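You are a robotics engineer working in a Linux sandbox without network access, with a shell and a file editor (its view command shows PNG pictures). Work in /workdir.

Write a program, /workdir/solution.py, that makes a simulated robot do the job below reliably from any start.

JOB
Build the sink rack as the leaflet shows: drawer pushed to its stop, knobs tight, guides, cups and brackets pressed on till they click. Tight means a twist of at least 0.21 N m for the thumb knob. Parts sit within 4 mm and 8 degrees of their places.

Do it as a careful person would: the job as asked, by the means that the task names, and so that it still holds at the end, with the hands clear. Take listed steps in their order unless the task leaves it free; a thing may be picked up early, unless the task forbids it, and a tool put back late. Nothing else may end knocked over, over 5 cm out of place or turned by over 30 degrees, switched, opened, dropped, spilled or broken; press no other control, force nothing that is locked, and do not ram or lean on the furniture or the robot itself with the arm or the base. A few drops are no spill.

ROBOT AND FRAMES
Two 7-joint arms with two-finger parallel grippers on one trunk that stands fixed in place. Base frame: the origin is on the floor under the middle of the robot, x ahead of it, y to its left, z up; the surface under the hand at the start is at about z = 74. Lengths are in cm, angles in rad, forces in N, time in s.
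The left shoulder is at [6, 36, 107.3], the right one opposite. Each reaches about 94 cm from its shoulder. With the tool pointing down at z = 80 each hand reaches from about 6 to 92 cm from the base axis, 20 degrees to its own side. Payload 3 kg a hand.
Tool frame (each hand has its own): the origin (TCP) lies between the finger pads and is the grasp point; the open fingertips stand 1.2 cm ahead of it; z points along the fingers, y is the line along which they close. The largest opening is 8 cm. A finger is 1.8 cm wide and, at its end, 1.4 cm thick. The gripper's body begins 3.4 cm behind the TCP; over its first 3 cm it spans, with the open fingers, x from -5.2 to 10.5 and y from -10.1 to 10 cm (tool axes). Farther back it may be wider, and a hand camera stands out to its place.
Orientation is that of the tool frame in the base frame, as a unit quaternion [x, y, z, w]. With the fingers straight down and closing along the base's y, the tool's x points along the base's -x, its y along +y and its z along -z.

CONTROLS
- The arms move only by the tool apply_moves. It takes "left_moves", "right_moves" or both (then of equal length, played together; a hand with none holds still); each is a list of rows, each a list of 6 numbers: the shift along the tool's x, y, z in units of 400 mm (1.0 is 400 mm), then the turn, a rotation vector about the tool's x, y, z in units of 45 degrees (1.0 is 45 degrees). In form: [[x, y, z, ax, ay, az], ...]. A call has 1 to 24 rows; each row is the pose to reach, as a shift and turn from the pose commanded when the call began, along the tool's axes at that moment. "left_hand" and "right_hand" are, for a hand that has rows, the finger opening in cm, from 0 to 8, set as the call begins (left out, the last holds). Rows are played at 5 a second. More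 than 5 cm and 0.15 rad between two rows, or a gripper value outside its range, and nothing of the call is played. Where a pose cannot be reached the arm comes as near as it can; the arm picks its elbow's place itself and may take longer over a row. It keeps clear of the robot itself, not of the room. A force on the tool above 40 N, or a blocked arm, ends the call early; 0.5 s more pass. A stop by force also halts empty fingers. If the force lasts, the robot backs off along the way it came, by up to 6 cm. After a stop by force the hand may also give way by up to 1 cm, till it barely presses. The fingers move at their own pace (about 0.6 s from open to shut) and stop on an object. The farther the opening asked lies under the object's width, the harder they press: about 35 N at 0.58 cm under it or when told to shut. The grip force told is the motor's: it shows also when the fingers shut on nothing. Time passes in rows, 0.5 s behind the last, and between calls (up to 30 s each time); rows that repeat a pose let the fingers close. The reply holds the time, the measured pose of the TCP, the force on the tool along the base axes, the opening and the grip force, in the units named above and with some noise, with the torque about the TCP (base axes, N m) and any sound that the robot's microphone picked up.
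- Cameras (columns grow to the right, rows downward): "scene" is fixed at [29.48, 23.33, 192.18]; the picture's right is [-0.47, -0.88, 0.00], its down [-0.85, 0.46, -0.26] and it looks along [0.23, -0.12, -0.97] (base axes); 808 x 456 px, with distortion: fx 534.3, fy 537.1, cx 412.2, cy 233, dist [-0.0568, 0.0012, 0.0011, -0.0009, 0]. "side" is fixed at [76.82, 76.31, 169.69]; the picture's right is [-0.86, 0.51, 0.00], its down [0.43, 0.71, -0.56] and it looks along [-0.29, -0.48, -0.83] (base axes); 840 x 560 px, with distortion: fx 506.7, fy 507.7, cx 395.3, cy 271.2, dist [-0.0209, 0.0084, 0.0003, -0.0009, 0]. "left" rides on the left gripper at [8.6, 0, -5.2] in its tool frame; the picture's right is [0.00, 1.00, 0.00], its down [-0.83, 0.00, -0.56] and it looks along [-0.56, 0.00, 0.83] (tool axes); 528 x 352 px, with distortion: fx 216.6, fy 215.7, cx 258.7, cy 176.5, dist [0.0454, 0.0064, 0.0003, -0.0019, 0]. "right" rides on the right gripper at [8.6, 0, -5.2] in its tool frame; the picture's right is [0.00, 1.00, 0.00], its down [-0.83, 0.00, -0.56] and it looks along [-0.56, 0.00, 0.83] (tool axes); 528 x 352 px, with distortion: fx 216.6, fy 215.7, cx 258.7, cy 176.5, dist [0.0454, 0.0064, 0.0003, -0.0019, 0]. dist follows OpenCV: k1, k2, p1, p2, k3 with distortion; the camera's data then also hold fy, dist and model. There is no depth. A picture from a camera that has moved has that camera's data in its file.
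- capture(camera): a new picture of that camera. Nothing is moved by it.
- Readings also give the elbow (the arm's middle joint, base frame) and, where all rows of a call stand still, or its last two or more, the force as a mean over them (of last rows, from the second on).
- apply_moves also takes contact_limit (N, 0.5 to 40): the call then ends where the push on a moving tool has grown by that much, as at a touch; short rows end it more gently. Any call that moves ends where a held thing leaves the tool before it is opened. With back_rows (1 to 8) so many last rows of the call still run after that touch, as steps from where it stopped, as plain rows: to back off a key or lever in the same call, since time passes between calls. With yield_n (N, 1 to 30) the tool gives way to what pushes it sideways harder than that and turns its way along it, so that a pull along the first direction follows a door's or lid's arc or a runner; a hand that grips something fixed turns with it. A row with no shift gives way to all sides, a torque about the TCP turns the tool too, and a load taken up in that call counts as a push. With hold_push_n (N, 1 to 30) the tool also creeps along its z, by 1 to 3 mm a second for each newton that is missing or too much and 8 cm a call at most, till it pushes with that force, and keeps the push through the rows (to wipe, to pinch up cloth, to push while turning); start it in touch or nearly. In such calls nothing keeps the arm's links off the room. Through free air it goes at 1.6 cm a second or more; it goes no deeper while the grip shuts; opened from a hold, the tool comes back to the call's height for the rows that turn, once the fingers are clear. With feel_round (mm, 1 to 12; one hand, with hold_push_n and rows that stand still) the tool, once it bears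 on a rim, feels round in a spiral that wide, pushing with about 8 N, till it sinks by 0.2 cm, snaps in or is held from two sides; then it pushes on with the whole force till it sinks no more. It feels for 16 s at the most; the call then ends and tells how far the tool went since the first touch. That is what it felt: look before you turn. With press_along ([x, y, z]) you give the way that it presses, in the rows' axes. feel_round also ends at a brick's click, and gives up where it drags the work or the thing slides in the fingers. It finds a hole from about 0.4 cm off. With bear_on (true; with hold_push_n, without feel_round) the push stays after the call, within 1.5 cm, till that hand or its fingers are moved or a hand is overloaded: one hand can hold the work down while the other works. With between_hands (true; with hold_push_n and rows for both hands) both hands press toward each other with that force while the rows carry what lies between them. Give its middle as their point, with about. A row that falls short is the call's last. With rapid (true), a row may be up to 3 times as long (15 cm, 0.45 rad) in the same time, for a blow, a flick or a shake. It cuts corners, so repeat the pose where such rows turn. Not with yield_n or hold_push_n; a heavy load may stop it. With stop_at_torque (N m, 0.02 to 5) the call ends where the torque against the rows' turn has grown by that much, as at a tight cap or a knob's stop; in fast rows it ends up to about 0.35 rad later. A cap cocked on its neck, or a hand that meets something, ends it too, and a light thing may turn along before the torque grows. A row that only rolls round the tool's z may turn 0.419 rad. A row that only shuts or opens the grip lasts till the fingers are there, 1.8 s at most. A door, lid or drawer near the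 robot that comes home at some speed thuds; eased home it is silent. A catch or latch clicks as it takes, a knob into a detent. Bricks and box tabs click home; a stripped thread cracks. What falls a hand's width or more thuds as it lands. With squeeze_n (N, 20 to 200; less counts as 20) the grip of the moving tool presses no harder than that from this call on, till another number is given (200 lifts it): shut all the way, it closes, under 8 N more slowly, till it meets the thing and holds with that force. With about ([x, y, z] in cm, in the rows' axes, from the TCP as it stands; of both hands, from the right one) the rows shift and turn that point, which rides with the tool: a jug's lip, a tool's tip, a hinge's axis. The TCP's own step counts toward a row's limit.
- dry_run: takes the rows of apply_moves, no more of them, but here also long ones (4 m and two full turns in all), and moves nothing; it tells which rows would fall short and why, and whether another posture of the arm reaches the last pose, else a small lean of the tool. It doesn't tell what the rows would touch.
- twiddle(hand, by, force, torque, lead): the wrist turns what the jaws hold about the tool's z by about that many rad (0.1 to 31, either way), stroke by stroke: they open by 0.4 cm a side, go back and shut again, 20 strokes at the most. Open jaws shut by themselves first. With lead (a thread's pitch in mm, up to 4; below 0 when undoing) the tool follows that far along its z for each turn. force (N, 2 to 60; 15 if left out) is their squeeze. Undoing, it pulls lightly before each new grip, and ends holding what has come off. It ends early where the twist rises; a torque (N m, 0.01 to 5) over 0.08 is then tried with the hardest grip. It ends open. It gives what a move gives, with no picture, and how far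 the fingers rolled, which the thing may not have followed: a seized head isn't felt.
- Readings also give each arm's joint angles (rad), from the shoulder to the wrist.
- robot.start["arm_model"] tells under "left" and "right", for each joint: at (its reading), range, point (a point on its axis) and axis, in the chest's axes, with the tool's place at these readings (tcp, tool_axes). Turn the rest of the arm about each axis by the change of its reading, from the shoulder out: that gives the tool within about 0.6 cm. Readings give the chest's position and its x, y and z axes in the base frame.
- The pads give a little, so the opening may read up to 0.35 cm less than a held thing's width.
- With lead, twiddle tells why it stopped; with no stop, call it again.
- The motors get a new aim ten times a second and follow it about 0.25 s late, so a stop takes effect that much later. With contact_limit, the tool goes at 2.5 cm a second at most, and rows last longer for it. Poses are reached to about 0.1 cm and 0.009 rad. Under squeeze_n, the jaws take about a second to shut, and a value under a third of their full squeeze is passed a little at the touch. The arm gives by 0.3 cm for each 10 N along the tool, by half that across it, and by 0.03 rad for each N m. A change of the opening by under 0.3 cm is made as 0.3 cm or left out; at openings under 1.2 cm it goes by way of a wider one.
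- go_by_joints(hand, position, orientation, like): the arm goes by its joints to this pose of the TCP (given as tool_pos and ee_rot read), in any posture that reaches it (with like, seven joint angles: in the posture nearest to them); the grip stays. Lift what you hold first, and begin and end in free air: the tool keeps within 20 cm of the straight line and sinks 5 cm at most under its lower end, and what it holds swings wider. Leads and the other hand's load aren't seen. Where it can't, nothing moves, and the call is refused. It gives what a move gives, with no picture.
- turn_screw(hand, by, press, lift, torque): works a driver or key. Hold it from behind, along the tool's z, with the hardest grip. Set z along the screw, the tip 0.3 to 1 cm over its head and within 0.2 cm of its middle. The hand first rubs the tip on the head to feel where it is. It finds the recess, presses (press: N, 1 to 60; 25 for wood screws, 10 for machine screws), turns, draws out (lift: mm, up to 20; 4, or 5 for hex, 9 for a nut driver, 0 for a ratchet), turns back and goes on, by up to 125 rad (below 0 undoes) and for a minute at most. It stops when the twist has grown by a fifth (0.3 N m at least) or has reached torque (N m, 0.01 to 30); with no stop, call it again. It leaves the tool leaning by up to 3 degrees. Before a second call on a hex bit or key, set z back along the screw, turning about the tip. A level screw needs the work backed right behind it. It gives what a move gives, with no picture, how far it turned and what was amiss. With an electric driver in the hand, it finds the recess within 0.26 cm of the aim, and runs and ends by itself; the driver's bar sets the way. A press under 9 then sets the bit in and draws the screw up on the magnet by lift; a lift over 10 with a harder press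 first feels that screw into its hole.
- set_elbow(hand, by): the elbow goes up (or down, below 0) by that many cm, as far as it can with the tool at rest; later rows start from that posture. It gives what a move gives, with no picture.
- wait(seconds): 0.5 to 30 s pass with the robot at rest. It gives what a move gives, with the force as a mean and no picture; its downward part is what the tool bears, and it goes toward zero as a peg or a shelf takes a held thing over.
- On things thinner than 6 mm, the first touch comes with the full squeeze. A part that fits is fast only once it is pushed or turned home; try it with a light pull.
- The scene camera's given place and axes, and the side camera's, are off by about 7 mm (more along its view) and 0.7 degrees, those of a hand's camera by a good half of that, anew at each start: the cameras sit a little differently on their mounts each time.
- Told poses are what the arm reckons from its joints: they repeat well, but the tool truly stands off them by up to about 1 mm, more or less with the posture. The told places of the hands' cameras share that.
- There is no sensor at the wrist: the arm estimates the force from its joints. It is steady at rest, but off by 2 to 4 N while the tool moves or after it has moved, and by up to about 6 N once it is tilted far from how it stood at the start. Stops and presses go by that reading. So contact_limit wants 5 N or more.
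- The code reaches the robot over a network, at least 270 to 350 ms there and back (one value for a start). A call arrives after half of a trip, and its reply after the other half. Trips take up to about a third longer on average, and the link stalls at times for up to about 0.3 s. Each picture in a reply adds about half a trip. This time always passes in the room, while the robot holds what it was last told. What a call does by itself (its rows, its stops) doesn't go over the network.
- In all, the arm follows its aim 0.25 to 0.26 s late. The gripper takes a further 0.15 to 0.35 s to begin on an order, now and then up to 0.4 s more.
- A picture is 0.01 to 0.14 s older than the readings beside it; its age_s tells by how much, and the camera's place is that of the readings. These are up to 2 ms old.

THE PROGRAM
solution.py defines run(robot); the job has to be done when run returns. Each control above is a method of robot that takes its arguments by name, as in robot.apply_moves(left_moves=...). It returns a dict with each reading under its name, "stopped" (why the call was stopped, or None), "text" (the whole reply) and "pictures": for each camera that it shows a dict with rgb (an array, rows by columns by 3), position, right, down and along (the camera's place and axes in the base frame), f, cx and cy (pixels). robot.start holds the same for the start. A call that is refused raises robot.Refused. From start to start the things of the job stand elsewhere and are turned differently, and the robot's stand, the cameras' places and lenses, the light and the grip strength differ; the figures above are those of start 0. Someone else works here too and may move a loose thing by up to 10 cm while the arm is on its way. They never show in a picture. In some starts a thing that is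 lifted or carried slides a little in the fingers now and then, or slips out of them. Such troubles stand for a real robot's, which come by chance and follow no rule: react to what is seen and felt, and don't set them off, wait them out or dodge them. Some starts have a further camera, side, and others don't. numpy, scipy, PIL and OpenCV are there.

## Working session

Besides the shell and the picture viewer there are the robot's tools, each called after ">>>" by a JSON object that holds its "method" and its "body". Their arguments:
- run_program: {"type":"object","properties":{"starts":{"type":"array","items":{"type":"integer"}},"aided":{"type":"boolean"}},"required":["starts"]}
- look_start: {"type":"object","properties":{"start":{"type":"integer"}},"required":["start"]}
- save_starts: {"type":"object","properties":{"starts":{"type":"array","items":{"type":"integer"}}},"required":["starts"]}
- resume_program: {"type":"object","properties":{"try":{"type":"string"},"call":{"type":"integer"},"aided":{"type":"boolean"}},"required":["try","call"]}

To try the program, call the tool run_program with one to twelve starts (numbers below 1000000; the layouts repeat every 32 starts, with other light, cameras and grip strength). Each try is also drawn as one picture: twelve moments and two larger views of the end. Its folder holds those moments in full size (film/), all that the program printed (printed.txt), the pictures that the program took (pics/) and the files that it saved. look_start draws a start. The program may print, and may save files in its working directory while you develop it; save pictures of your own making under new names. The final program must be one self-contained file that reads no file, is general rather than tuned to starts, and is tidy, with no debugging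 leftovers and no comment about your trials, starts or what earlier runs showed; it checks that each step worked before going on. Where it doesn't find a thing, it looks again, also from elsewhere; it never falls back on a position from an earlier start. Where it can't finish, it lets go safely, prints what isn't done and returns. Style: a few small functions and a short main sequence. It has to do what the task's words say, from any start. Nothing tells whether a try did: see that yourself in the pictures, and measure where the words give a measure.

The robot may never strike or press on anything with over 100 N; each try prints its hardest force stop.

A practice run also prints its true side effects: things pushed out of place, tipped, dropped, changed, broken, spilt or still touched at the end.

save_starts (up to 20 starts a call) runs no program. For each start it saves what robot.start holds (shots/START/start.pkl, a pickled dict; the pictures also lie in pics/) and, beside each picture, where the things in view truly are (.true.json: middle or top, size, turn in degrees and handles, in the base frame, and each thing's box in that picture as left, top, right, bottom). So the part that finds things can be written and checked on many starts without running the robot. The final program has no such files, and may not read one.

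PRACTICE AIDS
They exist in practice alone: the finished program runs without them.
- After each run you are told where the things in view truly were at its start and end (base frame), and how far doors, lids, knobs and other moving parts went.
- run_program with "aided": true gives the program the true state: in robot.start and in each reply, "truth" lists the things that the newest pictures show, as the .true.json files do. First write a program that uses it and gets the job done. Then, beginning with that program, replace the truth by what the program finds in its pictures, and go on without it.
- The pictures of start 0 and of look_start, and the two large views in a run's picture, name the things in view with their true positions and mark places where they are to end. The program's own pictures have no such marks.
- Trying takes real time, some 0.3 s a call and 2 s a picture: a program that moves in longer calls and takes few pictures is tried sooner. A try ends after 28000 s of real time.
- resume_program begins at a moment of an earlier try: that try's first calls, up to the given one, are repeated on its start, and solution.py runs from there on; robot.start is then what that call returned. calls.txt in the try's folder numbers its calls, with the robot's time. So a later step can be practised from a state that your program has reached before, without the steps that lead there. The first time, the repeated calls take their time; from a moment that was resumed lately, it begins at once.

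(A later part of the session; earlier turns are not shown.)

```bash
cd /workdir; cat src/d_vision.py
```

```text
# ------------------------------------------------------------------ pictures

MOUNT = frame((8.64, 0, -5.22), (-0.5623, 0, 0.8269), np.array([-0.8269, 0, -0.5623]))
ANY = (-2, -1, 998, 999)
TINTS = {  # ramps up and down over hue (degrees), saturation and lightness
    'white': (ANY, (-2, -1, 0.05, 0.1), (0.6, 0.8, 998, 999)),
    'pale': (ANY, (-2, -1, 0.1, 0.15), (0.28, 0.4, 998, 999)),
    'dark': (ANY, (-2, -1, 0.15, 0.28), (-2, -1, 0.32, 0.46)),
    'grey': ((208, 228, 290, 310), (0.025, 0.055, 0.16, 0.24), (0.25, 0.36, 998, 999)),
    'beige': ((48, 56, 74, 88), (0.08, 0.16, 0.42, 0.55), (0.25, 0.42, 998, 999)),
    'wood': ((47, 54, 66, 71), (0.2, 0.32, 998, 999), ANY),
    'brass': ((63, 69, 90, 100), (0.28, 0.48, 998, 999), ANY),
    'orange': ((16, 27, 47, 53), (0.18, 0.36, 998, 999), ANY),
    'green': ((95, 115, 172, 188), (0.05, 0.12, 998, 999), ANY),
    'blue': ((190, 205, 260, 280), (0.22, 0.34, 998, 999), ANY),
    'red': ((0, 8, 30, 36), (0.22, 0.36, 998, 999), ANY),
}


def fill(canvas, pixels, value):
    cv2.fillConvexPoly(canvas, cv2.convexHull((pixels * 16).astype(np.int32)), value, shift=4)


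class View:
    """A picture from a hand's camera, freed of the lens's distortion. `free` marks the pixels that show the room."""

    def __init__(self, arm, picture):
        self.arm, self.tints = arm, {}
        self.tool = frame(picture['position'], picture['along'], np.array(picture['down'])) @ inv(MOUNT)
        self.tool[:3, 3] = arm.pose[:3, 3]
        self.lens = np.array([[picture['f'], 0, picture['cx']], [0, picture['fy'], picture['cy']], [0, 0, 1]])
        raw = np.ascontiguousarray(picture['rgb'], np.uint8)
        self.size = raw.shape[1::-1]
        maps = cv2.initUndistortRectifyMap(self.lens, np.array(picture['dist']), None, self.lens, self.size, cv2.CV_32FC1)
        self.rgb = cv2.remap(raw, *maps, cv2.INTER_CUBIC, borderMode=cv2.BORDER_REPLICATE)
        free = cv2.remap(np.ones(raw.shape[:2], np.uint8), *maps, cv2.INTER_NEAREST)
        for piece in finger_pieces(arm.width):
            fill(free, self.pixels(carry(self.tool, piece.corners)), 0)
        self.free = cv2.erode(free, np.ones((7, 7)), borderValue=0)
        self.hands = [Thing(hand_kind(round(arm.other.width, 1)), arm.other.pose)]
        samples = raw[::4, ::4].reshape(-1, 3).astype(np.float32)
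        samples = samples[samples.max(1) < 252]
        self.white = samples[samples.min(1) >= np.percentile(samples.min(1), 90)].mean(0)

    @property
    def pose(self):
        return self.tool @ MOUNT @ self.arm.camera_fix

    @property
    def eye(self):
        return self.pose[:3, 3]

    @property
    def matrix(self):
        return self.lens @ inv(self.pose)[:3]

    def pixels(self, points):
        seen = carry(self.matrix, points)
        return seen[..., :2] / np.maximum(seen[..., 2:], 0.2)

    def shows(self, points):
        columns, rows = np.clip(self.pixels(points).round(), 0, np.subtract(self.size, 1)).astype(int).T
        return (self.free[rows, columns] > 0) & (carry(self.matrix, points)[:, 2] > 3)

    def smooth(self):
        return cv2.GaussianBlur(self.rgb.astype(np.float32), (0, 0), 0.7) / self.white

    def tint(self, name):
        """How surely each pixel has that tint, from 0 to 255."""
        if not self.tints:
            red, green, blue = cv2.split(np.log(self.smooth() + 0.02))
            saturation, hue = cv2.cartToPolar(red - green, green - blue, angleInDegrees=True)
            for tint, ramps in TINTS.items():
                sure = 255
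                for value, (a, b, c, d) in zip((hue, saturation, np.exp(green)), ramps):
                    sure = sure * np.clip(np.minimum((value - a) / (b - a), (d - value) / (d - c)), 0, 1)
                self.tints[tint] = sure.astype(np.uint8)
        return self.tints[name]

    def hidden(self, points, things):
        """Which of the points lie behind the things or the other hand."""
        eye, hidden = self.eye, np.zeros(len(points), bool)
        rays = unit(points - eye)
        for thing in things + self.hands:
            to_thing, back = thing.middle - eye, inv(thing.pose)
            near = np.linalg.norm(np.cross(rays, to_thing), axis=1) < thing.kind.shape.radius + 0.2
            hidden[near] |= thing.kind.shape.hides(carry(back, points[near]), carry(back, eye), thing.kind.margin)
        return hidden


def blank(canvas, matrix, things, tints):
    """Sets to zero where the things show one of the tints."""
    for thing in things:
        for corners, tint in thing.kind.shape.patches:
            if tint in tints and tint != 'white':
                seen = carry(matrix @ thing.pose, corners)
                if seen[:, 2].min() > 2:
                    fill(canvas, seen[:, :2] / seen[:, 2:], 0)


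def plan(views, tint, height, known=()):
    """Map, on the relief's grid, of how surely the views agree on a tint at that height that no known thing explains."""
    cells = np.array([[0, Relief.CELL, Relief.CORNER[0]], [Relief.CELL, 0, Relief.CORNER[1]], [0, 0, height], [0, 0, 1]])
    total, count = np.zeros(Relief.SIZE, np.float32), np.full(Relief.SIZE, 0.5, np.float32)
    for view in views:
        new = np.ones_like(view.free)
        blank(new, view.matrix, [*known, *view.hands], [tint])
        layers = view.free, view.tint(tint) * view.free * cv2.erode(new, np.ones((5, 5)))
        free, sure = (cv2.warpPerspective(layer, view.matrix @ cells, Relief.SIZE[::-1], flags=cv2.WARP_INVERSE_MAP | 1)
                      for layer in layers)
        total += sure
        count += free
    return total / count / 255


def spots(views, tint, height, size, known):
    """Places where a patch of that tint and about that size stands out, the clearest first."""
    coarse = 2 * Relief.CELL
    sure = cv2.resize(plan(views, tint, height, known), None, fx=0.5, fy=0.5, interpolation=cv2.INTER_AREA)
    peaks = cv2.GaussianBlur(sure, (0, 0), 0.35 * size / coarse) - cv2.GaussianBlur(sure, (0, 0), 1.1 * size / coarse)
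    cells = np.argwhere((peaks > 0.025) & (peaks == cv2.dilate(peaks, np.ones((9, 9)))))
    return [np.r_[Relief.CORNER + (cell + 0.25) * coarse, height] for cell in cells[np.argsort(-peaks[tuple(cells.T)])]]


# ------------------------------------------------------------------ finding things by their tints

class Judge:
    """Tells how well a kind of thing, in poses near one place, agrees with the tints in the views."""
    TILE = 96

    def __init__(self, kind, middle, views, others, most=4):
        self.shape, self.tints = kind.shape, sorted({patch[1] for patch in kind.shape.patches})
        self.reach = 1.25 * kind.shape.radius + 1
        probes = middle + 0.4 * kind.shape.radius * np.array([X, -X, Y, -Y])
        views = sorted((view for view in views if view.shows(probes).any()), key=lambda view: np.linalg.norm(view.eye - middle))
        tiles = sorted((self.tile(view, middle, others) for view in views[:most + 2]), key=lambda tile: -tile[0])[:most]
        self.views = [tile[1] for tile in tiles]
        if tiles:
            self.matrices, self.eyes, free, sure = (np.array(column) for column in list(zip(*tiles))[2:])
            self.free, self.sure = np.vstack(free), [np.vstack(sure[:, k]).astype(np.float32) for k in range(len(self.tints))]

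    def tile(self, view, middle, others):
        """Worth, view, camera, free pixels and tints of a small picture that is centred on the place."""
        eye, size = view.eye, (self.TILE, self.TILE)
        distance = np.linalg.norm(middle - eye)
        focal, half = self.TILE / 2 * distance / self.reach, self.TILE / 2
        matrix = np.array([[focal, 0, half], [0, focal, half], [0, 0, 1]]) @ inv(frame(eye, middle - eye, view.pose[:3, 1]))[:3]
        warp = view.matrix[:, :3] @ inv(matrix[:, :3])
        free, *sure = (cv2.warpPerspective(layer, warp, size, flags=cv2.WARP_INVERSE_MAP | 1)
                       for layer in [view.free] + [view.tint(tint) for tint in self.tints])
        grid = np.mgrid[1:self.TILE:3, 1:self.TILE:3][::-1].reshape(2, -1).T
        rays = np.c_[grid, np.ones(len(grid))] @ inv(matrix[:, :3]).T
        depths = np.minimum(distance + self.reach, (eye[2] - middle[2]) / np.maximum(-rays[:, 2], 1e-3))
        hidden = view.hidden(eye + rays * depths[:, None], others).reshape(self.TILE // 3, -1)
        free[np.kron(hidden, np.ones((3, 3))) > 0] = 0
        blank(free, matrix, others + view.hands, self.tints)
        free = cv2.erode(free, np.ones((5, 5)))
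        near = [np.maximum(0, 1 - cv2.distanceTransform((layer * free < 128).view(np.uint8), cv2.DIST_L2, 3) / 14) for layer in sure]
        return free[24:-24, 24:-24].mean() ** 2 / distance, view, matrix, eye, free, np.stack([np.divide(sure, 255), near], -1)

    def score(self, pose):
        """From 0 to 1: how much more each tint shows inside its outline than round it."""
        if not self.views:
            return 0
        corners = carry(pose, self.shape.patch_corners)
        seen = carry(self.matrices, corners)
        pixels = np.clip(seen[..., :2] / np.maximum(seen[..., 2:], 0.2), -200, 300)
        farthest = np.maximum.reduceat(np.linalg.norm(corners - self.eyes[:, None], axis=2), self.shape.patch_firsts[:-1], axis=1)
        canvas = np.zeros((len(self.views), self.TILE, self.TILE), np.uint8)
        for tile, points, order in zip(canvas, pixels, np.argsort(-farthest)):
            for k in order:
                fill(tile, points[slice(*self.shape.patch_firsts[k:k + 2])], 1 + self.tints.index(self.shape.patches[k][1]))
        total, weights = 0, 1e-6
        for k, sure in enumerate(self.sure):
            outline = (canvas.reshape(self.free.shape) == k + 1).view(np.uint8)
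            inside, ring = outline & self.free, (cv2.dilate(outline, np.ones((9, 9))) - outline) & self.free
            (within, near), round_it = cv2.mean(sure, inside)[:2], cv2.mean(sure, ring)[0]
            share = cv2.countNonZero(inside) / (cv2.countNonZero(outline) + 1)
            weight = min(1, cv2.countNonZero(outline) * (2 * self.reach / self.TILE) ** 2 / len(self.views) / 1.5)
            total += weight * max(within - round_it, 0.3 * near * (1 - round_it)) * min(1, 2 * share)
            weights += weight
        return total / weights - max(0, TABLE - 0.3 - corners[:, 2].min()) / 3

    def climb(self, pose, spread, steps, basis=None):
        """The best score and pose that random steps of shrinking size find."""
        best, step = self.score(pose), None
        for size in np.geomspace(1.2, 0.25, steps):
            if step is None:
                step = RANDOM.normal(size=6) * spread * size * (RANDOM.random(6) < 0.6)
                if basis is not None:
                    step = basis @ step
                elif RANDOM.random() < 0.25:
                    step[:3] = 2 * step[0] * unit(pose[:3, RANDOM.integers(3)] * (1, 1, 0))
            trial = nudged(pose, carry(pose, self.shape.middle), step)
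            score = self.score(trial)
            best, pose, step = (score, trial, step) if score > best else (best, pose, None)
        return best, pose


def nudged(pose, pivot, step):
    return shift(pivot) @ untwist(step) @ shift(-pivot) @ pose


def floor_at(things, spot):
    """Height of the table, or of the highest floor of a thing, under the spot."""
    floors = [thing.pose[2, 3] + FLOORS[thing.kind] for thing in things if thing.kind in FLOORS
              and (np.abs(carry(inv(thing.pose), spot)[:2]) < thing.kind.shape.corners.max(0)[:2]).all()]
    return max([TABLE] + [floor for floor in floors if floor < spot[2] + 1])


def resting(kind, point, spot, floor):
    """All ways in which the thing can lie on the floor with that point of it over the spot."""
    poses = []
    for rest, yaw in itertools.product(kind.rests + kind.leans, kind.yaws):
        pose = turn(Z, yaw) @ rest
        poses.append(shift(*(spot - carry(pose, point))[:2], floor - carry(pose, kind.shape.corners)[:, 2].min()) @ pose)
    return poses


def guesses(kind, poses, views, others, count, steps, known=()):
    """The best of the poses, unlike each other and improved, with their scores; the best first."""
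    judge = Judge(kind, carry(np.array(poses), kind.shape.middle).mean(0), views, others, 3 if count > 1 else 2)
    scores, starts = np.array([judge.score(pose) for pose in poses]), list(known)
    for k in np.argsort(-scores):
        if len(starts) < count and scores[k] > 0.05 and all(kind.angle(poses[k], other) > 30 for other in starts):
            starts.append(poses[k])
    return sorted((judge.climb(pose, kind.spread(pose), steps) for pose in starts), key=lambda guess: -guess[0])


# ------------------------------------------------------------------ fitting edges

def edge_samples(thing, view, others, reach):
    """For the edge points that show: edge strength across each, by half pixels, and how they move in the picture
    with the thing (the first six columns) and with the camera."""
    shape, camera = thing.kind.shape, view.pose
    index, bounds = shape.seen_from(carry(inv(thing.pose), camera[:3, 3]))
    points = carry(thing.pose, shape.points[index])
    keep = view.shows(points) & ~view.hidden(points, others)
    index, bounds, points = index[keep], bounds[keep], points[keep]
    pixels, seen = view.pixels(points), carry(inv(camera), points)
    along = unit(view.pixels(points + 0.01 * shape.along[index] @ thing.pose[:3, :3].T) - pixels)
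    across = along[:, ::-1] * (1, -1)
    steps = np.arange(-reach - 0.5, reach + 0.6, 0.5)
    places = (pixels[:, None] + steps[:, None] * across[:, None])[:, None] + (np.arange(-1, 2)[:, None] * along[:, None])[:, :, None]
    if not len(points):
        return np.zeros((0, len(steps) - 2)), np.zeros((0, 12))
    colours = cv2.remap(view.smooth(), places.reshape(len(points), -1, 2).astype(np.float32), None, cv2.INTER_CUBIC,
                        borderMode=cv2.BORDER_REPLICATE).reshape(len(points), 3, -1, 3).mean(1)
    strength = np.linalg.norm(colours[:, 2:] - colours[:, :-2], axis=2)
    slope = across * view.lens.diagonal()[:2] / seen[:, 2:]
    by_camera = np.c_[slope, -(slope * seen[:, :2]).sum(1) / seen[:, 2]]
    by_room = by_camera @ camera[:3, :3].T
    return strength, np.c_[by_room, np.cross(points - thing.middle, by_room), -by_camera, -np.cross(seen, by_camera)]


def ridges(strength):
    """Edge strength, capped and measured against its surroundings."""
    capped = (strength / (strength + 0.08)).astype(np.float32)
    return capped - cv2.GaussianBlur(capped, (0, 1), 5, borderType=cv2.BORDER_REPLICATE)


def best_step(strength, moves, spread):
    """The step, drawn round zero with that spread, that lays the points on the strongest edges."""
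    gain, middle, rows = ridges(strength), strength.shape[1] // 2, np.arange(len(strength))
    mean, scatter = np.zeros(len(spread)), np.eye(len(spread))
    for blur in (3, 3, 2, 2, 1.5, 1, 1, 0.5):
        draws = RANDOM.multivariate_normal(mean, scatter, 250, method='cholesky')
        columns = np.clip(np.rint(2 * (draws * spread) @ moves.T).astype(int) + middle, 0, 2 * middle)
        scores = cv2.GaussianBlur(gain, (0, 1), blur)[rows, columns].mean(1) - 0.001 * (draws ** 2).sum(1)
        elite = draws[np.argsort(-scores)[:25]]
        scatter = 0.8 * np.cov((elite - mean).T, ddof=0) + 0.2 * scatter + 1e-6 * np.eye(len(spread))
        mean = elite.mean(0)
    return mean * spread


def nearest_edges(strength):
    """Offset (pixels) and weight of the edge nearest to each point."""
    offsets, rows = (np.arange(1, strength.shape[1] - 1) - strength.shape[1] // 2) / 2, np.arange(len(strength))
    inner = strength[:, 1:-1]
    merit = ((inner >= strength[:, :-2]) & (inner > strength[:, 2:])) * inner * np.exp(-0.5 * (offsets / 1.2) ** 2)
    peak = merit.argmax(1)
    before, at, after = (strength[rows, peak + k] for k in range(3))
    offset = offsets[peak] + 0.25 * (before - after) / np.minimum(before - 2 * at + after, -1e-6)
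    weight = (merit[rows, peak] > 0) * at ** 2 / (at ** 2 + 0.05 ** 2) / (1 + (offset / 0.9) ** 2) ** 2
    return np.where(weight > 0, offset, 0), weight


def weakest_agreement(moves, weights):
    """How well the edges agree that fix the thing along the line where they agree least."""
    ways, few = unit(moves[:, :3]), 2 * np.eye(3)
    return eigh(ways.T * weights @ ways + few * weights.mean(), ways.T @ ways + few, eigvals_only=True)[0]


def fit(thing, views, others, spread, basis=np.eye(6), camera_spread=np.zeros(6), searches=(1, 0.35)):
    """Moves the thing, and with a camera spread the first view's camera, till its edges lie on those in the views.
    `spread` is how far off it may be along the axes of `basis`. Returns how well the edges agree, from 0 to 1."""
    arm, spread = views[0].arm, np.r_[spread, camera_spread]
    scale = np.eye(12) * spread
    scale[:6, :6] = basis @ scale[:6, :6]
    scale, gone, agreement = scale[:, spread > 0], np.zeros((spread > 0).sum()), 0
    for search in (*searches, 0, 0, 0, 0):
        samples = [edge_samples(thing, view, others, 14 if search else 3) for view in views]
        strength, moves = (np.vstack(column) for column in zip(*samples))
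        if len(strength) < 12:
            return 0
        if search:
            some = RANDOM.permutation(len(moves))[:900]
            step = best_step(strength[some], moves[some] @ scale, np.full(len(gone), search))
        else:
            offsets, weights = nearest_edges(strength)
            weighted, agreement = (moves @ scale).T * weights, weakest_agreement(moves, weights)
            step = np.linalg.solve(weighted @ moves @ scale + 4 * np.eye(len(gone)), weighted @ offsets - 4 * gone)
        gone += step
        thing.pose = nudged(thing.pose, thing.middle, scale[:6] @ step)
        arm.camera_fix = arm.camera_fix @ untwist(scale[6:] @ step)
    return agreement


def merit(thing, views, others, spread=None):
    """Fits the thing to the best of the views and tells, from 0 to about 1, how well tints and edges then agree."""
    judge = Judge(thing.kind, thing.middle, views, others)
    if not judge.views:
        return 0
    agreement = fit(thing, judge.views, others, thing.kind.slack(thing.pose) if spread is None else spread)
    return np.sqrt(max(judge.score(thing.pose), 0) * agreement) / thing.kind.plain


def refit(thing, views, others):
    """Fits a thing that can only have moved along the table."""
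    return merit(thing, views, others, thing.kind.slack(thing.pose) * (1, 1, 0, 0, 0, 1))


def level(kind, pose):
    """The pose of a round thing, spun so that its grips stand upright."""
    if kind.spin is None:
        return pose
    return max((pose @ spin for spin in turns(kind.spin, 120)), key=lambda spun: spun[2, :3] @ np.cross(Y, kind.spin))


def laid_flat(thing, others):
    """The thing in the nearest pose in which it rests flat on what is under it, and by how many degrees that tilts it."""
    kind, pose = thing.kind, level(thing.kind, thing.pose)
    up = max((pose[:3, :3] @ (rest @ inv(same))[2, :3] for rest in kind.rests for same in kind.alike), key=lambda up: up[2])
    tilt = np.arccos(min(up[2], 1))
    pose = nudged(pose, thing.middle, np.r_[0, 0, 0, unit(np.cross(up, Z)) * tilt])
    return Thing(kind, raised(pose, floor_at(others, thing.middle) - carry(pose, kind.shape.corners)[:, 2].min())), np.degrees(tilt)


def settle(thing, views, others):
    """Like `merit`, but takes the thing to lie flat unless the views speak against that."""
    worth = merit(thing, views, others)
    flat, tilt = laid_flat(thing, others)
    flat_worth = merit(flat, views, others, thing.kind.slack(flat.pose) * (1, 1, 0.3, 0, 0, 1)) if tilt < 25 else 0
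    if flat_worth > 0.9 * worth and not clashes(flat, others):
        thing.pose = flat.pose
        return max(worth, flat_worth)
    thing.pose = level(thing.kind, thing.pose)
    return 0.95 * worth


def clashes(thing, others):
    """Whether the thing would fill room that another fills."""
    points = carry(thing.pose, thing.kind.shape.points[::5])
    return any((other.kind.shape.depth(carry(inv(other.pose), points)) < -0.2).mean() > 0.2 for other in others
               if np.linalg.norm(other.middle - thing.middle) < other.kind.shape.radius + 1)


def weighed(kind, poses, views, others):
    """Merit and fitted pose for each of the poses."""
    things = [Thing(kind, pose) for pose in poses]
    return [(settle(thing, views, others) * (not clashes(thing, others)), thing.pose) for thing in things]


def best_of(found):
    return max([(0, None), *found], key=lambda entry: entry[0])


def resolve(kind, pose, views, others):
    """The merit and the likeliest pose of a thing that lies about where that pose says, in whatever way."""
    found = [(0, pose)]
    for count, steps in ((4, 40), (6, 50)) if kind.leans else ((3, 70),):
        middle = carry(found[0][1], kind.shape.middle)
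        poses = resting(kind, kind.shape.middle, middle, floor_at(others, middle))
        found = guesses(kind, poses, views, others, count, steps, [guess[1] for guess in found[:2]])
    return best_of(weighed(kind, [pose for score, pose in found[:3] if score > 0.8 * found[0][0]], views, others))


def sightings(kind, views, others, allowed):
    """Rough poses in which the views seem to show a thing of that kind at an allowed spot, the likeliest first."""
    found = []
    for tint, point, size in kind.cues:
        heights = [TABLE + 0.2 + carry(rest, point)[2] - carry(rest, kind.shape.corners)[:, 2].min() for rest in kind.rests]
        for height in [max(heights), min(heights)] if np.ptp(heights) > 4 else [np.median(heights)]:
            for spot in list(filter(allowed, spots(views, tint, height, size, others)))[:16]:
                found += guesses(kind, resting(kind, point, spot, floor_at(others, spot)), views, others, 1, 30)
    return [pose for score, pose in sorted(found, key=lambda guess: -guess[0]) if score > 0.15]


def search(kind, views, others, allowed, known=(), tries=3):
    """The merit and the pose of the clearest thing of that kind that the views show, at a known pose or elsewhere."""
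    def leads():
        yield from known
        yield from sightings(kind, views, others, allowed)

    best, tried = best_of(weighed(kind, known, views, others)), []
    for pose in leads() if best[0] < CLEAR else ():
        middle = carry(pose, kind.shape.middle)
        if all(np.linalg.norm(middle - place) > 0.8 for place in tried):
            tried.append(middle)
            worth, pose = resolve(kind, pose, views, others)
            DEBUG > 1 and print('    ', kind.name, middle.round(1), round(worth, 2))
            best = best_of([best, (worth and worth * allowed(carry(pose, kind.shape.middle)), pose)])
        if len(tried) == tries or best[0] > CLEAR:
            break
    return best_of([best, *weighed(kind, [best[1] @ twin for twin in kind.twins if best[0] > DOUBTFUL / 2], views, others)])


DOUBTFUL, SURE, CLEAR = 0.42, 0.6, 0.8
```

```bash
cd /workdir; cat src/g_hold.py src/h_fit.py
```

```text
# ------------------------------------------------------------------ choosing grips

HANDOVER = 3.0


def loosely(grip):
    """The grip as it is for letting go."""
    return replace(grip, play=max(0.3, (1.4 - grip.width) / 2))


def fitted_in(grip, pose, relief, points, give):
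    """The grip, if need be narrower or by up to `give` shallower, so that the hand has room round a thing in that pose."""
    for trial, extra in ((grip, 0), (replace(grip, play=min(grip.play, 0.4)), 1.2)):
        tool = pose @ trial.pose
        back = max(0, 0.1 - relief.headroom(carry(tool, hand_skin(trial.width, trial.opening)), relief.top)) / -tool[2, 2]
        room = back <= give and outside(trial.boxes(), carry(inv(backed(tool, back)), points))
        if room > 0.12 and (extra or room > 0.3):
            cost = trial.cost + extra + 4 * back + 4 * max(0, 0.7 - room) + 1 + tool[2, 2]
            return replace(trial, pose=backed(trial.pose, back), cost=cost)
    return replace(grip, cost=np.inf)


def weigh_grips(arms, thing, grips, poses, give):
    """Each grip as it suits the thing in the pose beside it, and its cost for each arm; endless where there is no way."""
    shop, relief = arms[0].shop, arms[0].shop.relief(thing)
    points = np.vstack([carry(other.pose, other.kind.shape.points) for other in shop.without(thing)])
    points = points[np.argsort(np.linalg.norm(points - thing.middle, axis=1))[:2500]]
    tools = np.array([pose @ grip.pose for grip, pose in zip(grips, poses)])
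    costs, upright = np.full((len(arms), len(grips)), np.inf), tools[:, 2, 2] < -0.6
    for arm, row in zip(arms, costs) if upright.any() else ():
        row[upright] = np.maximum(*(arm.costs(backed(tools[upright], way), relief)[0] for way in (0, 6)))
    grips = [fitted_in(grip, pose, relief, points, give) if reached else grip
             for grip, pose, reached in zip(grips, poses, np.isfinite(costs).any(0))]
    return grips, costs + [grip.cost for grip in grips]


def place_costs(arms, kind, grips, place):
    """For each arm, grip and like pose of the part: what it costs to fit the part so."""
    costs, fits = np.full((len(arms), len(grips), len(kind.alike)), np.inf), [grip.fits for grip in grips]
    if any(fits):
        pairs = itertools.product(map(loosely, itertools.compress(grips, fits)), place @ np.array(kind.alike))
        costs[:, fits] = weigh_grips(arms, Thing(kind, place), *zip(*pairs), 0.02)[1].reshape(len(arms), sum(fits), -1)
    return costs


def pass_costs(kind, grip):
    """What it costs to pass the part from that grip to each grip of the other hand."""
    room = box_gaps(loosely(grip).boxes(), np.array([other.boxes() for other in kind.grips]),
                    inv(grip.pose) @ np.array([other.pose for other in kind.grips]))
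    return np.where(room > 0.15, HANDOVER + 4 * np.maximum(0, 0.7 - room) + [other.cost for other in kind.grips], np.inf)


@functools.cache
def all_pass_costs(kind):
    return np.array([pass_costs(kind, grip) for grip in kind.grips])


def costs_to_go(shop, kind, place):
    """For each arm and each grip: the least cost of getting the part, so held, to its place."""
    direct = to_go = place_costs(shop.arms, kind, kind.grips, place).min(2)
    for _ in range(3):
        to_go = np.minimum(direct, (all_pass_costs(kind) + to_go[::-1, None]).min(2))
    return to_go


def best_pick(shop, things, to_go):
    """The cost, thing, arm and grip of the best way to begin."""
    picks = []
    for thing in things:
        grips, costs = weigh_grips(shop.arms, thing, thing.kind.grips, [thing.pose] * to_go.shape[1], 0.45)
        side, k = np.unravel_index((costs + to_go).argmin(), costs.shape)
        picks.append((costs[side, k] + to_go[side, k], thing, shop.arms[side], grips[k]))
    return min(picks, key=lambda pick: pick[0])


# ------------------------------------------------------------------ holding

HELD = np.array([0.15, 0.06, 0.12, 0.025, 0.04, 0.02])
SLID = np.array([0.45, 0, 0.45, 0, 0.14, 0])


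def tool_basis(tool, thing):
    """Turns steps along and about the tool's axes into steps of the thing about its middle."""
    basis = np.kron(np.eye(2), tool[:3, :3])
    basis[:3, 3:] = np.cross(tool[:3, :3].T, thing.middle - tool[:3, 3]).T
    return basis


def check_load(arm):
    if arm.width < min(arm.grip.width / 2, 0.6):
        raise Trouble(f'the {arm.load.kind.name} has left the {arm.side} hand')


def see_load(arm, views):
    """Finds in the views how the load sits in the fingers. Where it seems to have slid, the other hand looks too."""
    check_load(arm)
    kind, tool = arm.load.kind, arm.pose
    stayed = Thing(kind, tool @ inv(arm.grip.pose))
    basis, judge = tool_basis(tool, stayed), Judge(kind, stayed.middle, views, [])
    slid = Thing(kind, judge.climb(stayed.pose, SLID, 50, basis)[1])
    merits = [np.sqrt(fit(thing, views, arm.shop.things, HELD, basis) * max(0, judge.score(thing.pose))) for thing in (stayed, slid)]
    has_slid = merits[1] > 1.15 * merits[0] + 0.02 and (np.divide(gap(stayed.pose, slid.pose), (0.15, 2.5)) > 1).any()
    DEBUG and print('  held', arm.side, len(views), round(arm.width, 2), np.round(merits, 2), *((twist(inv(tool) @ t.pose @ arm.grip.pose) * [1, 1, 1, 57, 57, 57]).round(2) for t in (stayed, slid)[:1 + has_slid]), 'SLID' * int(has_slid))
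    if has_slid and len(views) == 1 and (more := close_views(arm.other, stayed, 1, 2)):
        return see_load(arm, views + more)
    best = slid if has_slid else stayed
    arm.load.pose, arm.hold = best.pose, inv(tool) @ best.pose
    if has_slid or len(views) > 1:
        arm.grip = replace(arm.grip, pose=inv(arm.hold))
    for view in views:
        view.hands.append(best)


def creep(arm, goal, step=0.5, limit=12):
    """Moves gently to the goal; tells whether it got there without a touch."""
    stopped = arm.play(between(arm.pose, goal, step) + [goal], contact_limit=limit)['stopped']
    DEBUG and stopped and print('  touch', np.round(gap(arm.pose, goal), 2), arm.reading('wrist_force'), stopped[-60:])
    return not stopped


def clasp(arm, thing, grip):
    """Moves in from in front of the grip and closes the fingers on the thing."""
    goal = thing.pose @ grip.pose
    arm.slide(backed(goal, 2.8), 1.2, opening=grip.opening)
    if not creep(arm, goal) and gap(arm.pose, goal)[0] > 0.35:
        arm.slide(backed(goal, 6))
        raise Trouble(f'the {arm.side} hand met something on its way to the {thing.kind.name}')
    arm.play([arm.pose] * 3, 0)
    DEBUG and print('  clasp', arm.side, grip.width, arm.width, arm.reading('grasp_force'), arm.reading('wrist_force'))
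    if not -0.5 < arm.width - grip.width < 0.3:
        arm.play([arm.pose] * 2, grip.opening)
        arm.slide(backed(goal, 6))
        raise Trouble(f'the {arm.side} hand did not get hold of the {thing.kind.name}')
    arm.load, arm.grip, arm.hold = thing, grip, inv(grip.pose)


def let_go(arm):
    """Opens the fingers; the load stays where it is."""
    load, arm.load = arm.load, None
    load.pose = arm.pose @ arm.hold
    arm.play([arm.pose] * 2, loosely(arm.grip).opening)
    if not arm.other.load:
        arm.shop.things.append(load)


def pick_up(shop, kind, to_go):
    """Takes a loose part of that kind; returns the arm that holds it."""
    cost, thing, arm, grip = best_pick(shop, shop.loose(kind), to_go)
    arm = arm if np.isfinite(cost) else shop.nearest_arm(thing.middle)
    views = inspect(arm, thing)
    if not views:
        shop.things.remove(thing)
        raise Trouble(f'the {kind.name} is not where it was')
    for other in shop.without(thing):
        if np.linalg.norm(other.middle - thing.middle) < other.kind.shape.radius + kind.shape.radius + 3 and not other.fitted:
            (settle if other.kind in COUNTS else refit)(other, views, shop.without(other))
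    cost, thing, arm, grip = best_pick(shop, [thing], to_go)
    DEBUG and print('pick', kind.name, thing.middle.round(1), arm.side, grip.pose[:3, 3].round(1), grip.play, round(cost, 1), round(grip.cost, 1), (thing.pose @ grip.pose)[:3, 2].round(2))
    if not np.isfinite(cost):
        raise Trouble(f'there is no way to take the {kind.name}')
    arm.travel(backed(thing.pose @ grip.pose, 6), WIDEST)
    view, before = capture(arm), thing.pose
    worth = merit(Thing(kind, before), [view], shop.without(thing))
    merit(thing, views + [view], shop.without(thing), kind.slack(before) * (0.5, 0.5, 0.3, 0.1, 0.1, 0.5))
    DEBUG and print('  front', round(worth, 2), np.round(gap(before, thing.pose), 2))
    if worth < DOUBTFUL:
        raise Trouble(f'the {kind.name} has moved')
    clasp(arm, thing, grip)
    shop.things.remove(thing)
    arm.slide(raised(arm.pose, 2.5), 0.6)
    arm.slide(raised(arm.pose, 3))
    see_load(arm, [capture(arm)])
    return arm


def meeting(giver, grip):
    """Poses of the two tools in which the other hand can take the load by that grip, or None."""
    shop, taker, count = giver.shop, giver.other, 9000
    tools = np.tile(SAME, (count, 1, 1))
    tools[:, :3, :3] = Rotation.random(count, random_state=RANDOM).as_matrix()
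    tools[:, :3, 3] = RANDOM.uniform((42, -22, 84), (70, 28, 108), (count, 3))
    pairs = np.stack([tools, tools @ giver.hold @ grip.pose], axis=1)
    ahead = pairs[:, :, :3, 2]
    inward = ahead[..., 1] * -np.sign([giver.pivots[0, 1], taker.pivots[0, 1]])
    pairs = pairs[((inward > 0.1) & (ahead[..., 2] < 0.15) & (ahead[..., 0] > -0.5)).all(1) & shop.on_table(tools[:, :3, 3], 8)][:700]
    relief, spot = shop.relief(), pairs[:, 0, :3, 3]
    costs = (spot[:, 2] - TABLE) / 20 + (Relief.under(spot, relief.wide) - TABLE) / 6
    for way in (0, 13):
        best = np.argsort(costs)[:700 if way == 0 else 60]
        pairs, costs, joints = pairs[best], costs[best], []
        for arm, goals in zip((giver, taker), backed(pairs, way).swapaxes(0, 1)):
            strain, postures = arm.costs(goals, relief)
            costs = costs + strain + np.linalg.norm(postures - arm.joints, axis=1) / 10
            costs[relief.headroom(carry(goals, arm.outline()[::3]), relief.wide) < 2] = np.inf
            joints.append(postures)
        costs[giver.arm_gaps(*joints) < 2] = np.inf
    DEBUG and print('  meeting', np.isfinite(costs).sum(), costs.min().round(1), pairs[costs.argmin(), 0, :3, 3].round(), pairs[costs.argmin(), :, :3, 2].round(2).tolist())
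    return pairs[costs.argmin()] if np.isfinite(costs).any() else None


def hand_over(giver, grip, tools):
    """Passes the load to the other hand, which takes it by that grip."""
    taker, load = giver.other, giver.load
    try:
        taker.travel(backed(tools[1], 13), WIDEST, 2)
    except Trouble:
        giver.park()
        taker.travel(backed(tools[1], 13), WIDEST, 2)
    giver.travel(backed(tools[0], 13), None, 2)
    if gap(taker.pose, backed(tools[1], 13))[0] > 1:
        taker.travel(backed(tools[1], 13), WIDEST, 2)
    giver.slide(tools[0])
    taker.slide(backed(tools[1], 6))
    see_load(giver, [capture(giver), capture(taker)])
    clasp(taker, load, grip)
    let_go(giver)
    giver.slide(backed(giver.pose, 3), 0.8)
    giver.slide(backed(giver.pose, 4))
    see_load(taker, [capture(taker), capture(giver)])
    giver.slide(backed(giver.pose, 9), 4)


def fetch(shop, kind, place):
    """Gets a part of that kind into a hand that can fit it; returns that arm, and which of its like poses the part is to take."""
    to_go = costs_to_go(shop, kind, place)
    arm = next((arm for arm in shop.arms if arm.load), None) or pick_up(shop, kind, to_go)
    for _ in range(6):
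        held = replace(arm.grip, pose=inv(arm.hold), cost=0)
        direct, onward = place_costs([arm], kind, [held], place)[0, 0], pass_costs(kind, held) + to_go[shop.arms.index(arm.other)]
        DEBUG and print('  options', arm.side, direct.min().round(1), onward.min().round(1), onward.argmin())
        better = (kind.grips[k] for k in np.argsort(onward)[:8] if onward[k] < direct.min())
        grip, tools = next(((grip, tools) for grip in better if (tools := meeting(arm, grip)) is not None), (None, None))
        if grip:
            hand_over(arm, grip, tools)
            arm = arm.other
        elif np.isfinite(direct).any():
            return arm, kind.alike[direct.argmin()]
        else:
            break
    raise Trouble(f'no grip on the {kind.name} takes it to its place')


# ------------------------------------------------------------------ fitting the parts

@dataclass
class Step:
    """One part and its `place` on the base or the shelf. It goes in by `depth`, comes down `aside` (along its y)
    from its place, and is pressed with `force`."""
    kind: Kind
    carrier: Kind
    place: np.ndarray
    depth: float
    force: float
    aside: float = 0.0


STEPS = [Step(GUIDE, BASE, shift(u * GUIDE_SPAN, RACK_MIDDLE, PLATE_TOP), 0.8, 28) for u in SIDES]
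STEPS += [Step(DRAWER, BASE, shift(0, 1.04, PLATE_TOP), 2.0, 0, -0.9)]
STEPS += [Step(POST, BASE, shift(u, v + RACK_MIDDLE, PLATE_TOP), 2.6, 12) for u, v in STUDS]
STEPS += [Step(SHELF, BASE, shift(0, RACK_MIDDLE, PLATE_TOP + POST_LENGTH), 1.7, 0)]
STEPS += [Step(KNOB, SHELF, shift(u, v, SHELF_FLOOR), 1.4, 6) for u, v in STUDS]
STEPS += [Step(BRACKET, SHELF, shift(u * (BRACKET_SPAN - 0.12), -SHELF_WALL, SHELF_TOP) @ turn(Z, 180), 1.3, 28, 0.5) for u in SIDES]
STEPS += [Step(CUP, SHELF, shift(u * CUP_SPAN, SHELF_WALL, SHELF_TOP), 1.3, 28, 0.7) for u in SIDES]
STEPS += [Step(ROD, SHELF, shift(0, -SHELF_WALL - 2.75, SHELF_TOP - 1.32), 1.5, 0)]


def place_of(shop, step):
    return shop.all(step.carrier)[0].pose @ step.place


def see_rack(shop, step, views):
    """Corrects the pose of the whole rack by what the views show of the part that carries this step's."""
    carrier = shop.all(step.carrier)[0]
    before = carrier.pose
    agreement = fit(carrier, views, shop.without(carrier), np.array([0.3, 0.3, 0.08, 0.003, 0.003, 0.015]))
    DEBUG and print('  rack', round(agreement, 2), (twist(inv(before @ step.place) @ carrier.pose @ step.place) * [1, 1, 1, 57, 57, 57]).round(2))
    for thing in shop.without(carrier):
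        if thing.fitted:
            thing.pose = carrier.pose @ inv(before) @ thing.pose


def line_up(arm, step, same):
    """Brings the load over its place, looking on the way; returns the tool's pose when the load is home."""
    def tool(height, aside):
        return place_of(arm.shop, step) @ shift(0, aside, height) @ same @ inv(arm.hold)

    views = []
    arm.travel(tool(step.depth + 4.5, step.aside))
    for height, aside in ((1.0, step.aside), (0.3, min(0, step.aside))):
        views.append(capture(arm))
        see_load(arm, views[-1:])
        see_rack(arm.shop, step, views)
        arm.play(between(arm.pose, tool(step.depth + height, aside), 0.7) + [tool(step.depth + height, aside)], contact_limit=10)
    DEBUG and capture(arm)
    return tool(0, min(0, step.aside))


def press(arm, force, rows=12, **options):
    """Pushes straight down with that force."""
    reply = arm.play([arm.pose] * rows, hold_push_n=force, press_along=(-arm.pose[2, :3]).tolist(), **options)
    DEBUG and print('  press', force, options, brief(reply))
    return reply


def seat(arm, step, same):
    """Lowers the load into its place, feels for the way in where it catches, and presses it home."""
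    home = line_up(arm, step, same)
    creep(arm, raised(home, -0.1), 0.2, 7)
    DEBUG and print('  lowered', (arm.pose - home)[:3, 3].round(2))
    if (arm.pose - home)[2, 3] > step.depth - 0.35 and step.kind is not KNOB:
        press(arm, 10, 4, feel_round=4)
        DEBUG and print('  felt', (arm.pose - home)[:3, 3].round(2))
    if step.force:
        press(arm, step.force)
        DEBUG and print('  pressed', (arm.pose - home)[:3, 3].round(2))
    if step.kind is DRAWER:
        creep(arm, shift(place_of(arm.shop, step)[:3, 1] * (0.1 - step.aside)) @ raised(home, 0.03), 0.2, 8)
    DEBUG and capture(arm)
    thing = arm.load
    let_go(arm)
    thing.fitted = True
    if step.kind is KNOB:
        tighten(arm, thing)
    arm.slide(backed(arm.pose, 3), 0.8)
    arm.slide(backed(arm.pose, 3))
    return thing


def tighten(arm, knob):
    arm.slide(raised(arm.pose, 0.7), 0.4)
    for _ in range(3):
        reply = arm.shop.call('twiddle', hand=arm.side, by=25, force=20, torque=0.28, lead=1.0)
        DEBUG and print('  twiddle', brief(reply))
        if reply['stopped']:
            break


def mount(shop, step):
    arm, same = fetch(shop, step.kind, place_of(shop, step))
    thing = seat(arm, step, same)
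    views = [capture(arm)] + close_views(arm, thing, 1)
    see_rack(shop, step, views)
    worth = merit(thing, views, shop.without(thing))
    DEBUG and print('check', step.kind.name, round(worth, 2), (twist(inv(place_of(shop, step) @ same) @ thing.pose) * [1, 1, 1, 57, 57, 57]).round(2))
```

```bash
cd /workdir; for f in hooks.py m_try.py m_stock.py t10.py lib.py off.py build.py lg.py sh.py ed.py; do echo "#### $f"; cat dev/$f; done
```

```text
#### hooks.py
import os,pickle,time,builtins,traceback
START=int(os.getcwd().split('start')[-1]) if 'start' in os.getcwd() else -1
_log=open('log.txt','w'); _states=[]; _shop=[]
DEBUG=1
KINDS={k:v for k,v in list(globals().items()) if isinstance(v,Kind)}; KNAME={v:k for k,v in KINDS.items()}
def print(*a):
    t=_shop[0].readings['clock'] if _shop else 0
    builtins.print('%4.0f'%t,*a,file=_log,flush=True)
def say(*a): print(*a); builtins.print(*a)
def state_of(shop):
    pack=lambda t:(KNAME[t.kind],t.pose.copy(),t.fitted)
    return dict(clock=shop.readings['clock'],calls=shop.ncalls,things=[pack(t) for t in shop.things],
      arms={a.side:dict(pose=a.pose,width=a.width,fix=a.camera_fix,hold=a.hold,load=a.load and pack(a.load),joints=a.joints) for a in shop.arms})
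_init,_call,_capture=Shop.__init__,Shop.call,capture
def _i(self,robot): _init(self,robot); self.ncalls=0; _shop[:]=[self]
def _c(self,name,**kw):
    r=_call(self,name,**kw); self.ncalls+=1
    if r.get('stopped') and 'contact_limit' not in kw: print('STOP',self.ncalls,r['stopped'])
    return r
Shop.__init__,Shop.call=_i,_c
def capture(arm):
    v=_capture(arm); s=state_of(arm.shop); s['side']=arm.side; _states.append(s); v.number=arm.shop.ncalls
    with open('states.pkl','ab') as f: pickle.dump(s,f)
    return v
def snapshot(shop,name='end'):
    s=state_of(shop); s.update(table=None if shop.table is None else shop.table.astype(np.float16),ground=shop.ground.astype(np.float16)); pickle.dump(s,open(name+'.pkl','wb'))
def checkpoint(shop,name):
    if not any(a.load for a in shop.arms) or 1:
        shop.call('wait',seconds=0.5)
    d=dict(state_of(shop),table=None if shop.table is None else shop.table.astype(np.float16),ground=shop.ground.astype(np.float16),fitted=[t.fitted for t in shop.things],
           start={k:v for k,v in shop.first.items() if k!='pictures'},grips={a.side:a.load and vars(a.grip) for a in shop.arms},
           extra={k:getattr(shop,k) for k in getattr(shop,'KEEP',())})
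    pickle.dump(d,open('cp_%s.pkl'%name,'wb')); print('CHECKPOINT',name,shop.ncalls)
def restore(robot):
    import json
    if 'arm_model' in robot.start and robot.start['clock']<1: shop=Shop(robot); shop.first=robot.start; return shop,None
    import glob
    cps=[(f,pickle.load(open(f,'rb'))) for f in glob.glob('/workdir/runs/*_start%d/cp_*.pkl'%START)]
    f,d=min(cps,key=lambda c:abs(c[1]['clock']-robot.start['clock'])+np.abs(c[1]['arms']['left']['joints']-robot.start['left_joint angles']).sum()*20+np.abs(c[1]['arms']['right']['joints']-robot.start['right_joint angles']).sum()*20)
    class R: start=d['start']
    shop=Shop(R); shop.robot=robot; shop.first=d['start']; shop.readings.update(robot.start); shop.ncalls=d['calls']
    mk=lambda p:Thing(KINDS[p[0]],p[1])
    shop.things=[mk(p) for p in d['things']]
    for t,k in zip(shop.things,d['fitted']): t.fitted=k
    for a in shop.arms:
        s=d['arms'][a.side]; a.camera_fix,a.hold=s['fix'],s['hold']
        if s['load']: a.load=mk(s['load']); a.grip=Grip(**d['grips'][a.side])
    shop.table,shop.ground,shop.known=d['table'] if d['table'].dtype!=np.uint8 else d['table']*20.-10,d['ground'].astype(np.float32),True
    shop.__dict__.update(d.get('extra',{}))
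    say('resumed',f,d['clock'],robot.start['clock']); return shop,f.split('cp_')[-1][:-4]

def brief(reply):
    return ' | '.join(l for l in reply['text'].split('\n') if not l.startswith(('left_','right_','chest','clock')) and 'joints allow' not in l).replace('; the commanded pose is now the measured one','')
#### m_try.py
def run(robot):
    shop,name=restore(robot); t=time.process_time()
    try:
        if name is None: take_stock(shop); name='0'
        for k in range(int(name),LAST):
            checkpoint(shop,k)
            for attempt in range(2):
                try: mount(shop,STEPS[k]); break
                except Trouble as e: say(k,e)
            else: break
        checkpoint(shop,k+1)
    except Exception: say(traceback.format_exc())
    snapshot(shop); say('cpu',round(time.process_time()-t))
LAST=17
#### m_stock.py
def run(robot):
    shop=Shop(robot); t=time.process_time()
    try: take_stock(shop)
    except Exception: say(traceback.format_exc())
    snapshot(shop); say([k.name for k,n in COUNTS.items() if len(shop.all(k))!=n],round(time.process_time()-t))
#### t10.py
"""replays the vision part of the stock taking on saved views"""
from off import *
import sys,re
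DEBUG=0
NAMES={'base':BASE,'drawer':DRAWER,'post':POST,'shelf':SHELF,'rod':ROD,'guide':GUIDE,'knob':KNOB,'cup':CUP,'bracket':BRACKET}
def err(t,s):
    c=[np.array(x['centre']) for x in truth(s) if x['name'].split()[-1]==t.kind.name]
    return min([np.linalg.norm(t.middle-x) for x in c]+[99])
class R: start=pickle.load(open('/workdir/shots/0/start.pkl','rb'))
def replay(run,s):
    r=Run(run,s); V=[r.view(i) for i in range(22)]; fixes={k:a.camera_fix for k,a in r.arms.items()}
    for a in r.arms.values(): a.camera_fix=SAME
    shop=Shop(R); g=globals(); out=[]
    g['survey']=lambda shop:V[:12]
    def cal(arm,base):
        vs=[v for v in V[12:] if v.arm.side==arm.side]
        for _ in range(2):
            base.pose[2,3]=TABLE; fit(base,vs,shop.without(base),BASE.slack(base.pose)*(1,1,.2,.5,.5,1),camera_spread=CAMERA_SLACK)
        return vs
    g['calibrate']=cal; g['inspect']=lambda *a:True
    def se(kind,*a,**k):
        t=time.process_time(); w,p=_search(kind,*a,**k); out.append('%s %.2f %.1f (%.0fs)'%(kind.name,w,err(Thing(kind,p),s) if w else 0,time.process_time()-t)); return w,p
    g['search']=se; t=time.process_time(); take_stock(shop); g['search']=_search
    print(run,s,'cpu',round(time.process_time()-t),'; '.join(out))
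    print('    ',[(x.kind.name,round(err(x,s),1)) for x in shop.things[:7]],[(x.middle[:2].round(1).tolist(),round(np.degrees(np.arctan2(x.pose[1,0],x.pose[0,0])),1)) for x in shop.things if x.kind in(DRAWER,DRAWER_TRAY,SHELF_TRAY)])
    return shop,V
_search=search
if __name__=='__main__':
    for a in sys.argv[1:]: replay(*map(int,a.split(':')))
#### lib.py
"""loads the src modules into one namespace"""
import glob as _g
for _f in sorted(_g.glob('/workdir/src/[a-z]_*.py')): exec(compile(open(_f).read(),_f,'exec'),globals())
np.set_printoptions(precision=2,suppress=True,linewidth=200)
#### off.py
"""offline views from saved pictures"""
from lib import *
import json,glob,time,pickle
from crop import pics,grid
class FakeArm:
    def __init__(s,side): s.side=side; s.camera_fix=SAME; s.width=8.0; s.other=s; s.pose=SAME; s.load=None
class Far: width=8.0; pose=shift(0,0,300)
def load_views(files,width=8.0):
    arms={k:FakeArm(k) for k in('left','right')}; out=[]
    for f in files:
        d=json.load(open(f[:-4]+'.json')); d['rgb']=cv2.imread(f)[:,:,::-1]; a=arms['left' if 'left' in f.split('/')[-1] else 'right']; a.width=width
        a.pose=frame(d['position'],d['along'],np.array(d['down']))@inv(MOUNT); a.other=Far; v=View(a,d); v.name=f; out.append(v)
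    return out
def truth(s): 
    T={}
    for f in glob.glob(f'/workdir/shots/{s%32}/pics/*.true.json'):
        for t in json.load(open(f))['things']: T[(t['name'],tuple(t['centre']))]=t
    return list(T.values())
def draw(view,things,s=1.0,g=1.2,mask=False):
    im=cv2.resize(view.rgb[:,:,::-1],None,fx=s,fy=s,interpolation=cv2.INTER_CUBIC); im=(255*(im/255.)**(1/g)).astype(np.uint8)
    if mask: im[cv2.resize(view.free,im.shape[1::-1])==0,2]=160
    for t in things:
        sh=t.kind.shape; i,c=sh.seen_from(carry(inv(t.pose),view.pose[:3,3])); P=carry(t.pose,sh.points[i]); P=P[view.shows(P)]
        P=P[~view.hidden(P,[o for o in things if o is not t])]
        for u in (view.pixels(P)+0.5)*s-0.5: cv2.circle(im,(int(u[0]*16),int(u[1]*16)),10,(255,255,0),-1,cv2.LINE_AA,4)
    return im
def zoom(view,things,centre,half,size=400,g=1.3):
    u=view.pixels(np.array(centre,float)); r=half*216/max(3,carry(inv(view.pose),centre)[2]); s=size/2/r
    M=np.array([[s,0,size/2-s*u[0]],[0,s,size/2-s*u[1]]]); im=cv2.warpAffine(view.rgb[:,:,::-1],M,(size,size),flags=cv2.INTER_CUBIC); im=(255*(im/255.)**(1/g)).astype(np.uint8)
    for t in things:
        sh=t.kind.shape; i,c=sh.seen_from(carry(inv(t.pose),view.pose[:3,3])); P=carry(t.pose,sh.points[i]); P=P[view.shows(P)]
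        P=P[~view.hidden(P,[o for o in things if o is not t])]
        for u in view.pixels(P)@M[:,:2].T+M[:,2]: cv2.circle(im,(int(u[0]*16),int(u[1]*16)),14,(255,255,0),-1,cv2.LINE_AA,4)
    return im
class Run:
    """views and states of a try"""
    def __init__(s,run,start=None):
        s.dir=glob.glob('/workdir/runs/%03d_start%s*'%(run,'' if start is None else start))[0] if start is None else '/workdir/runs/%03d_start%d'%(run,start)
        s.states=[]; f=open(s.dir+'/states.pkl','rb')
        try:
            while 1: s.states.append(pickle.load(f))
        except EOFError: pass
        s.files=[p for p in sorted(glob.glob(s.dir+'/pics/*.png'),key=lambda f:int(f.split('/')[-1].split('_')[0])) if '/000_' not in p][-len(s.states):]
        s.arms={k:FakeArm(k) for k in('left','right')}; s.arms['left'].other=s.arms['right']; s.arms['right'].other=s.arms['left']
        s.calls=[t['calls'] for t in s.states]; s.clocks=[t['clock'] for t in s.states]
        try: s.end=pickle.load(open(s.dir+'/end.pkl','rb'))
        except Exception: s.end=s.states[-1]
    def view(s,i,fix=None):
        st=s.states[i]
        for k,a in s.arms.items():
            d=st['arms'][k]; a.pose,a.width,a.hold=d['pose'],d['width'],d['hold']; a.load=d['load'] and s.thing(d['load']); a.camera_fix=s.end['arms'][k]['fix']
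        d=json.load(open(s.files[i][:-4]+'.json')); d['rgb']=cv2.imread(s.files[i])[:,:,::-1]; v=View(s.arms[st['side']],d); v.i=i; v.clock=st['clock']; return v
    def at(s,t0,t1=None): return [s.view(i) for i,c in enumerate(s.clocks) if t0<=c<=(t1 or t0+1)]
    def before(s,t,n): return [s.view(i) for i in [i for i,c in enumerate(s.clocks) if c<=t+0.6][-n:]]
    def thing(s,p): return Thing(globals()[p[0]],p[1].copy(),p[2])
    def things(s,i=None): return [s.thing(p) for p in (s.end if i is None else s.states[i])['things']]
def label(im,text): cv2.putText(im,text,(4,14),0,0.5,(0,0,255),1); return im
def save(ims,n,name='a'): cv2.imwrite('/workdir/v/%s.png'%name,grid(ims,n))

def held(r,i):
    """the loads as known just after picture i"""
    st=r.states[i]; nx=r.states[min(i+1,len(r.states)-1)]; out=[]
    for k,d in st['arms'].items():
        if d['load']: out.append(Thing(globals()[d['load'][0]],d['pose']@(nx['arms'][k]['hold'] if nx['arms'][k]['load'] else d['hold'])))
    return out
def show(run,start,t0,t1,n=3,s=1.0,name='a',model=True,step=1):
    r=Run(run,start); ims=[]
    for v in r.at(t0,t1)[::step]:
        ims.append(label(draw(v,(r.things(min(v.i+1,len(r.states)-1))+held(r,v.i)) if model else [],s),'%d %s'%(v.clock,v.arm.side)))
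    save(ims,n,name); return r
#### build.py
import glob,sys
parts=[open(f).read() for f in sorted(glob.glob('/workdir/src/[a-z]_*.py'))]
for f in sys.argv[1:]: parts.append('\n\n'+open(f).read())
open('/workdir/solution.py','w').write(''.join(parts))
compile(''.join(parts),'s','exec'); print(''.join(parts).count('\n'),'lines')
#### lg.py
import sys,glob,re
run,start=sys.argv[1:3]; t0=float(sys.argv[3]) if len(sys.argv)>3 else 0; t1=float(sys.argv[4]) if len(sys.argv)>4 else 1e9; w=int(sys.argv[5]) if len(sys.argv)>5 else 170
on=False
for l in open('/workdir/runs/%03d_start%s/log.txt'%(int(run),start)):
    m=re.match(r'\s*(\d+) ',l)
    if m: on=t0<=float(m.group(1))<=t1
    if on: print(re.sub(r' +',' ',l.rstrip())[:w])
#### sh.py
from off import *
import sys
a=sys.argv[1:]; show(int(a[0]),int(a[1]),float(a[2]),float(a[3]),int(a[4]) if len(a)>4 else 3,float(a[5]) if len(a)>5 else 1.0,model=len(a)<7)
#### ed.py
def sub(f,a,b,n=1):
    f='/workdir/src/'+f if '/' not in f else f
    s=open(f).read(); assert a in s,(f,a); open(f,'w').write(s.replace(a,b,n))
def cut(f,a,b,new):
    """replace from marker a up to (not including) marker b"""
    f='/workdir/src/'+f if '/' not in f else f
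    s=open(f).read(); i=s.index(a); j=s.index(b,i+1) if b else len(s); open(f,'w').write(s[:i]+new+s[j:])
```

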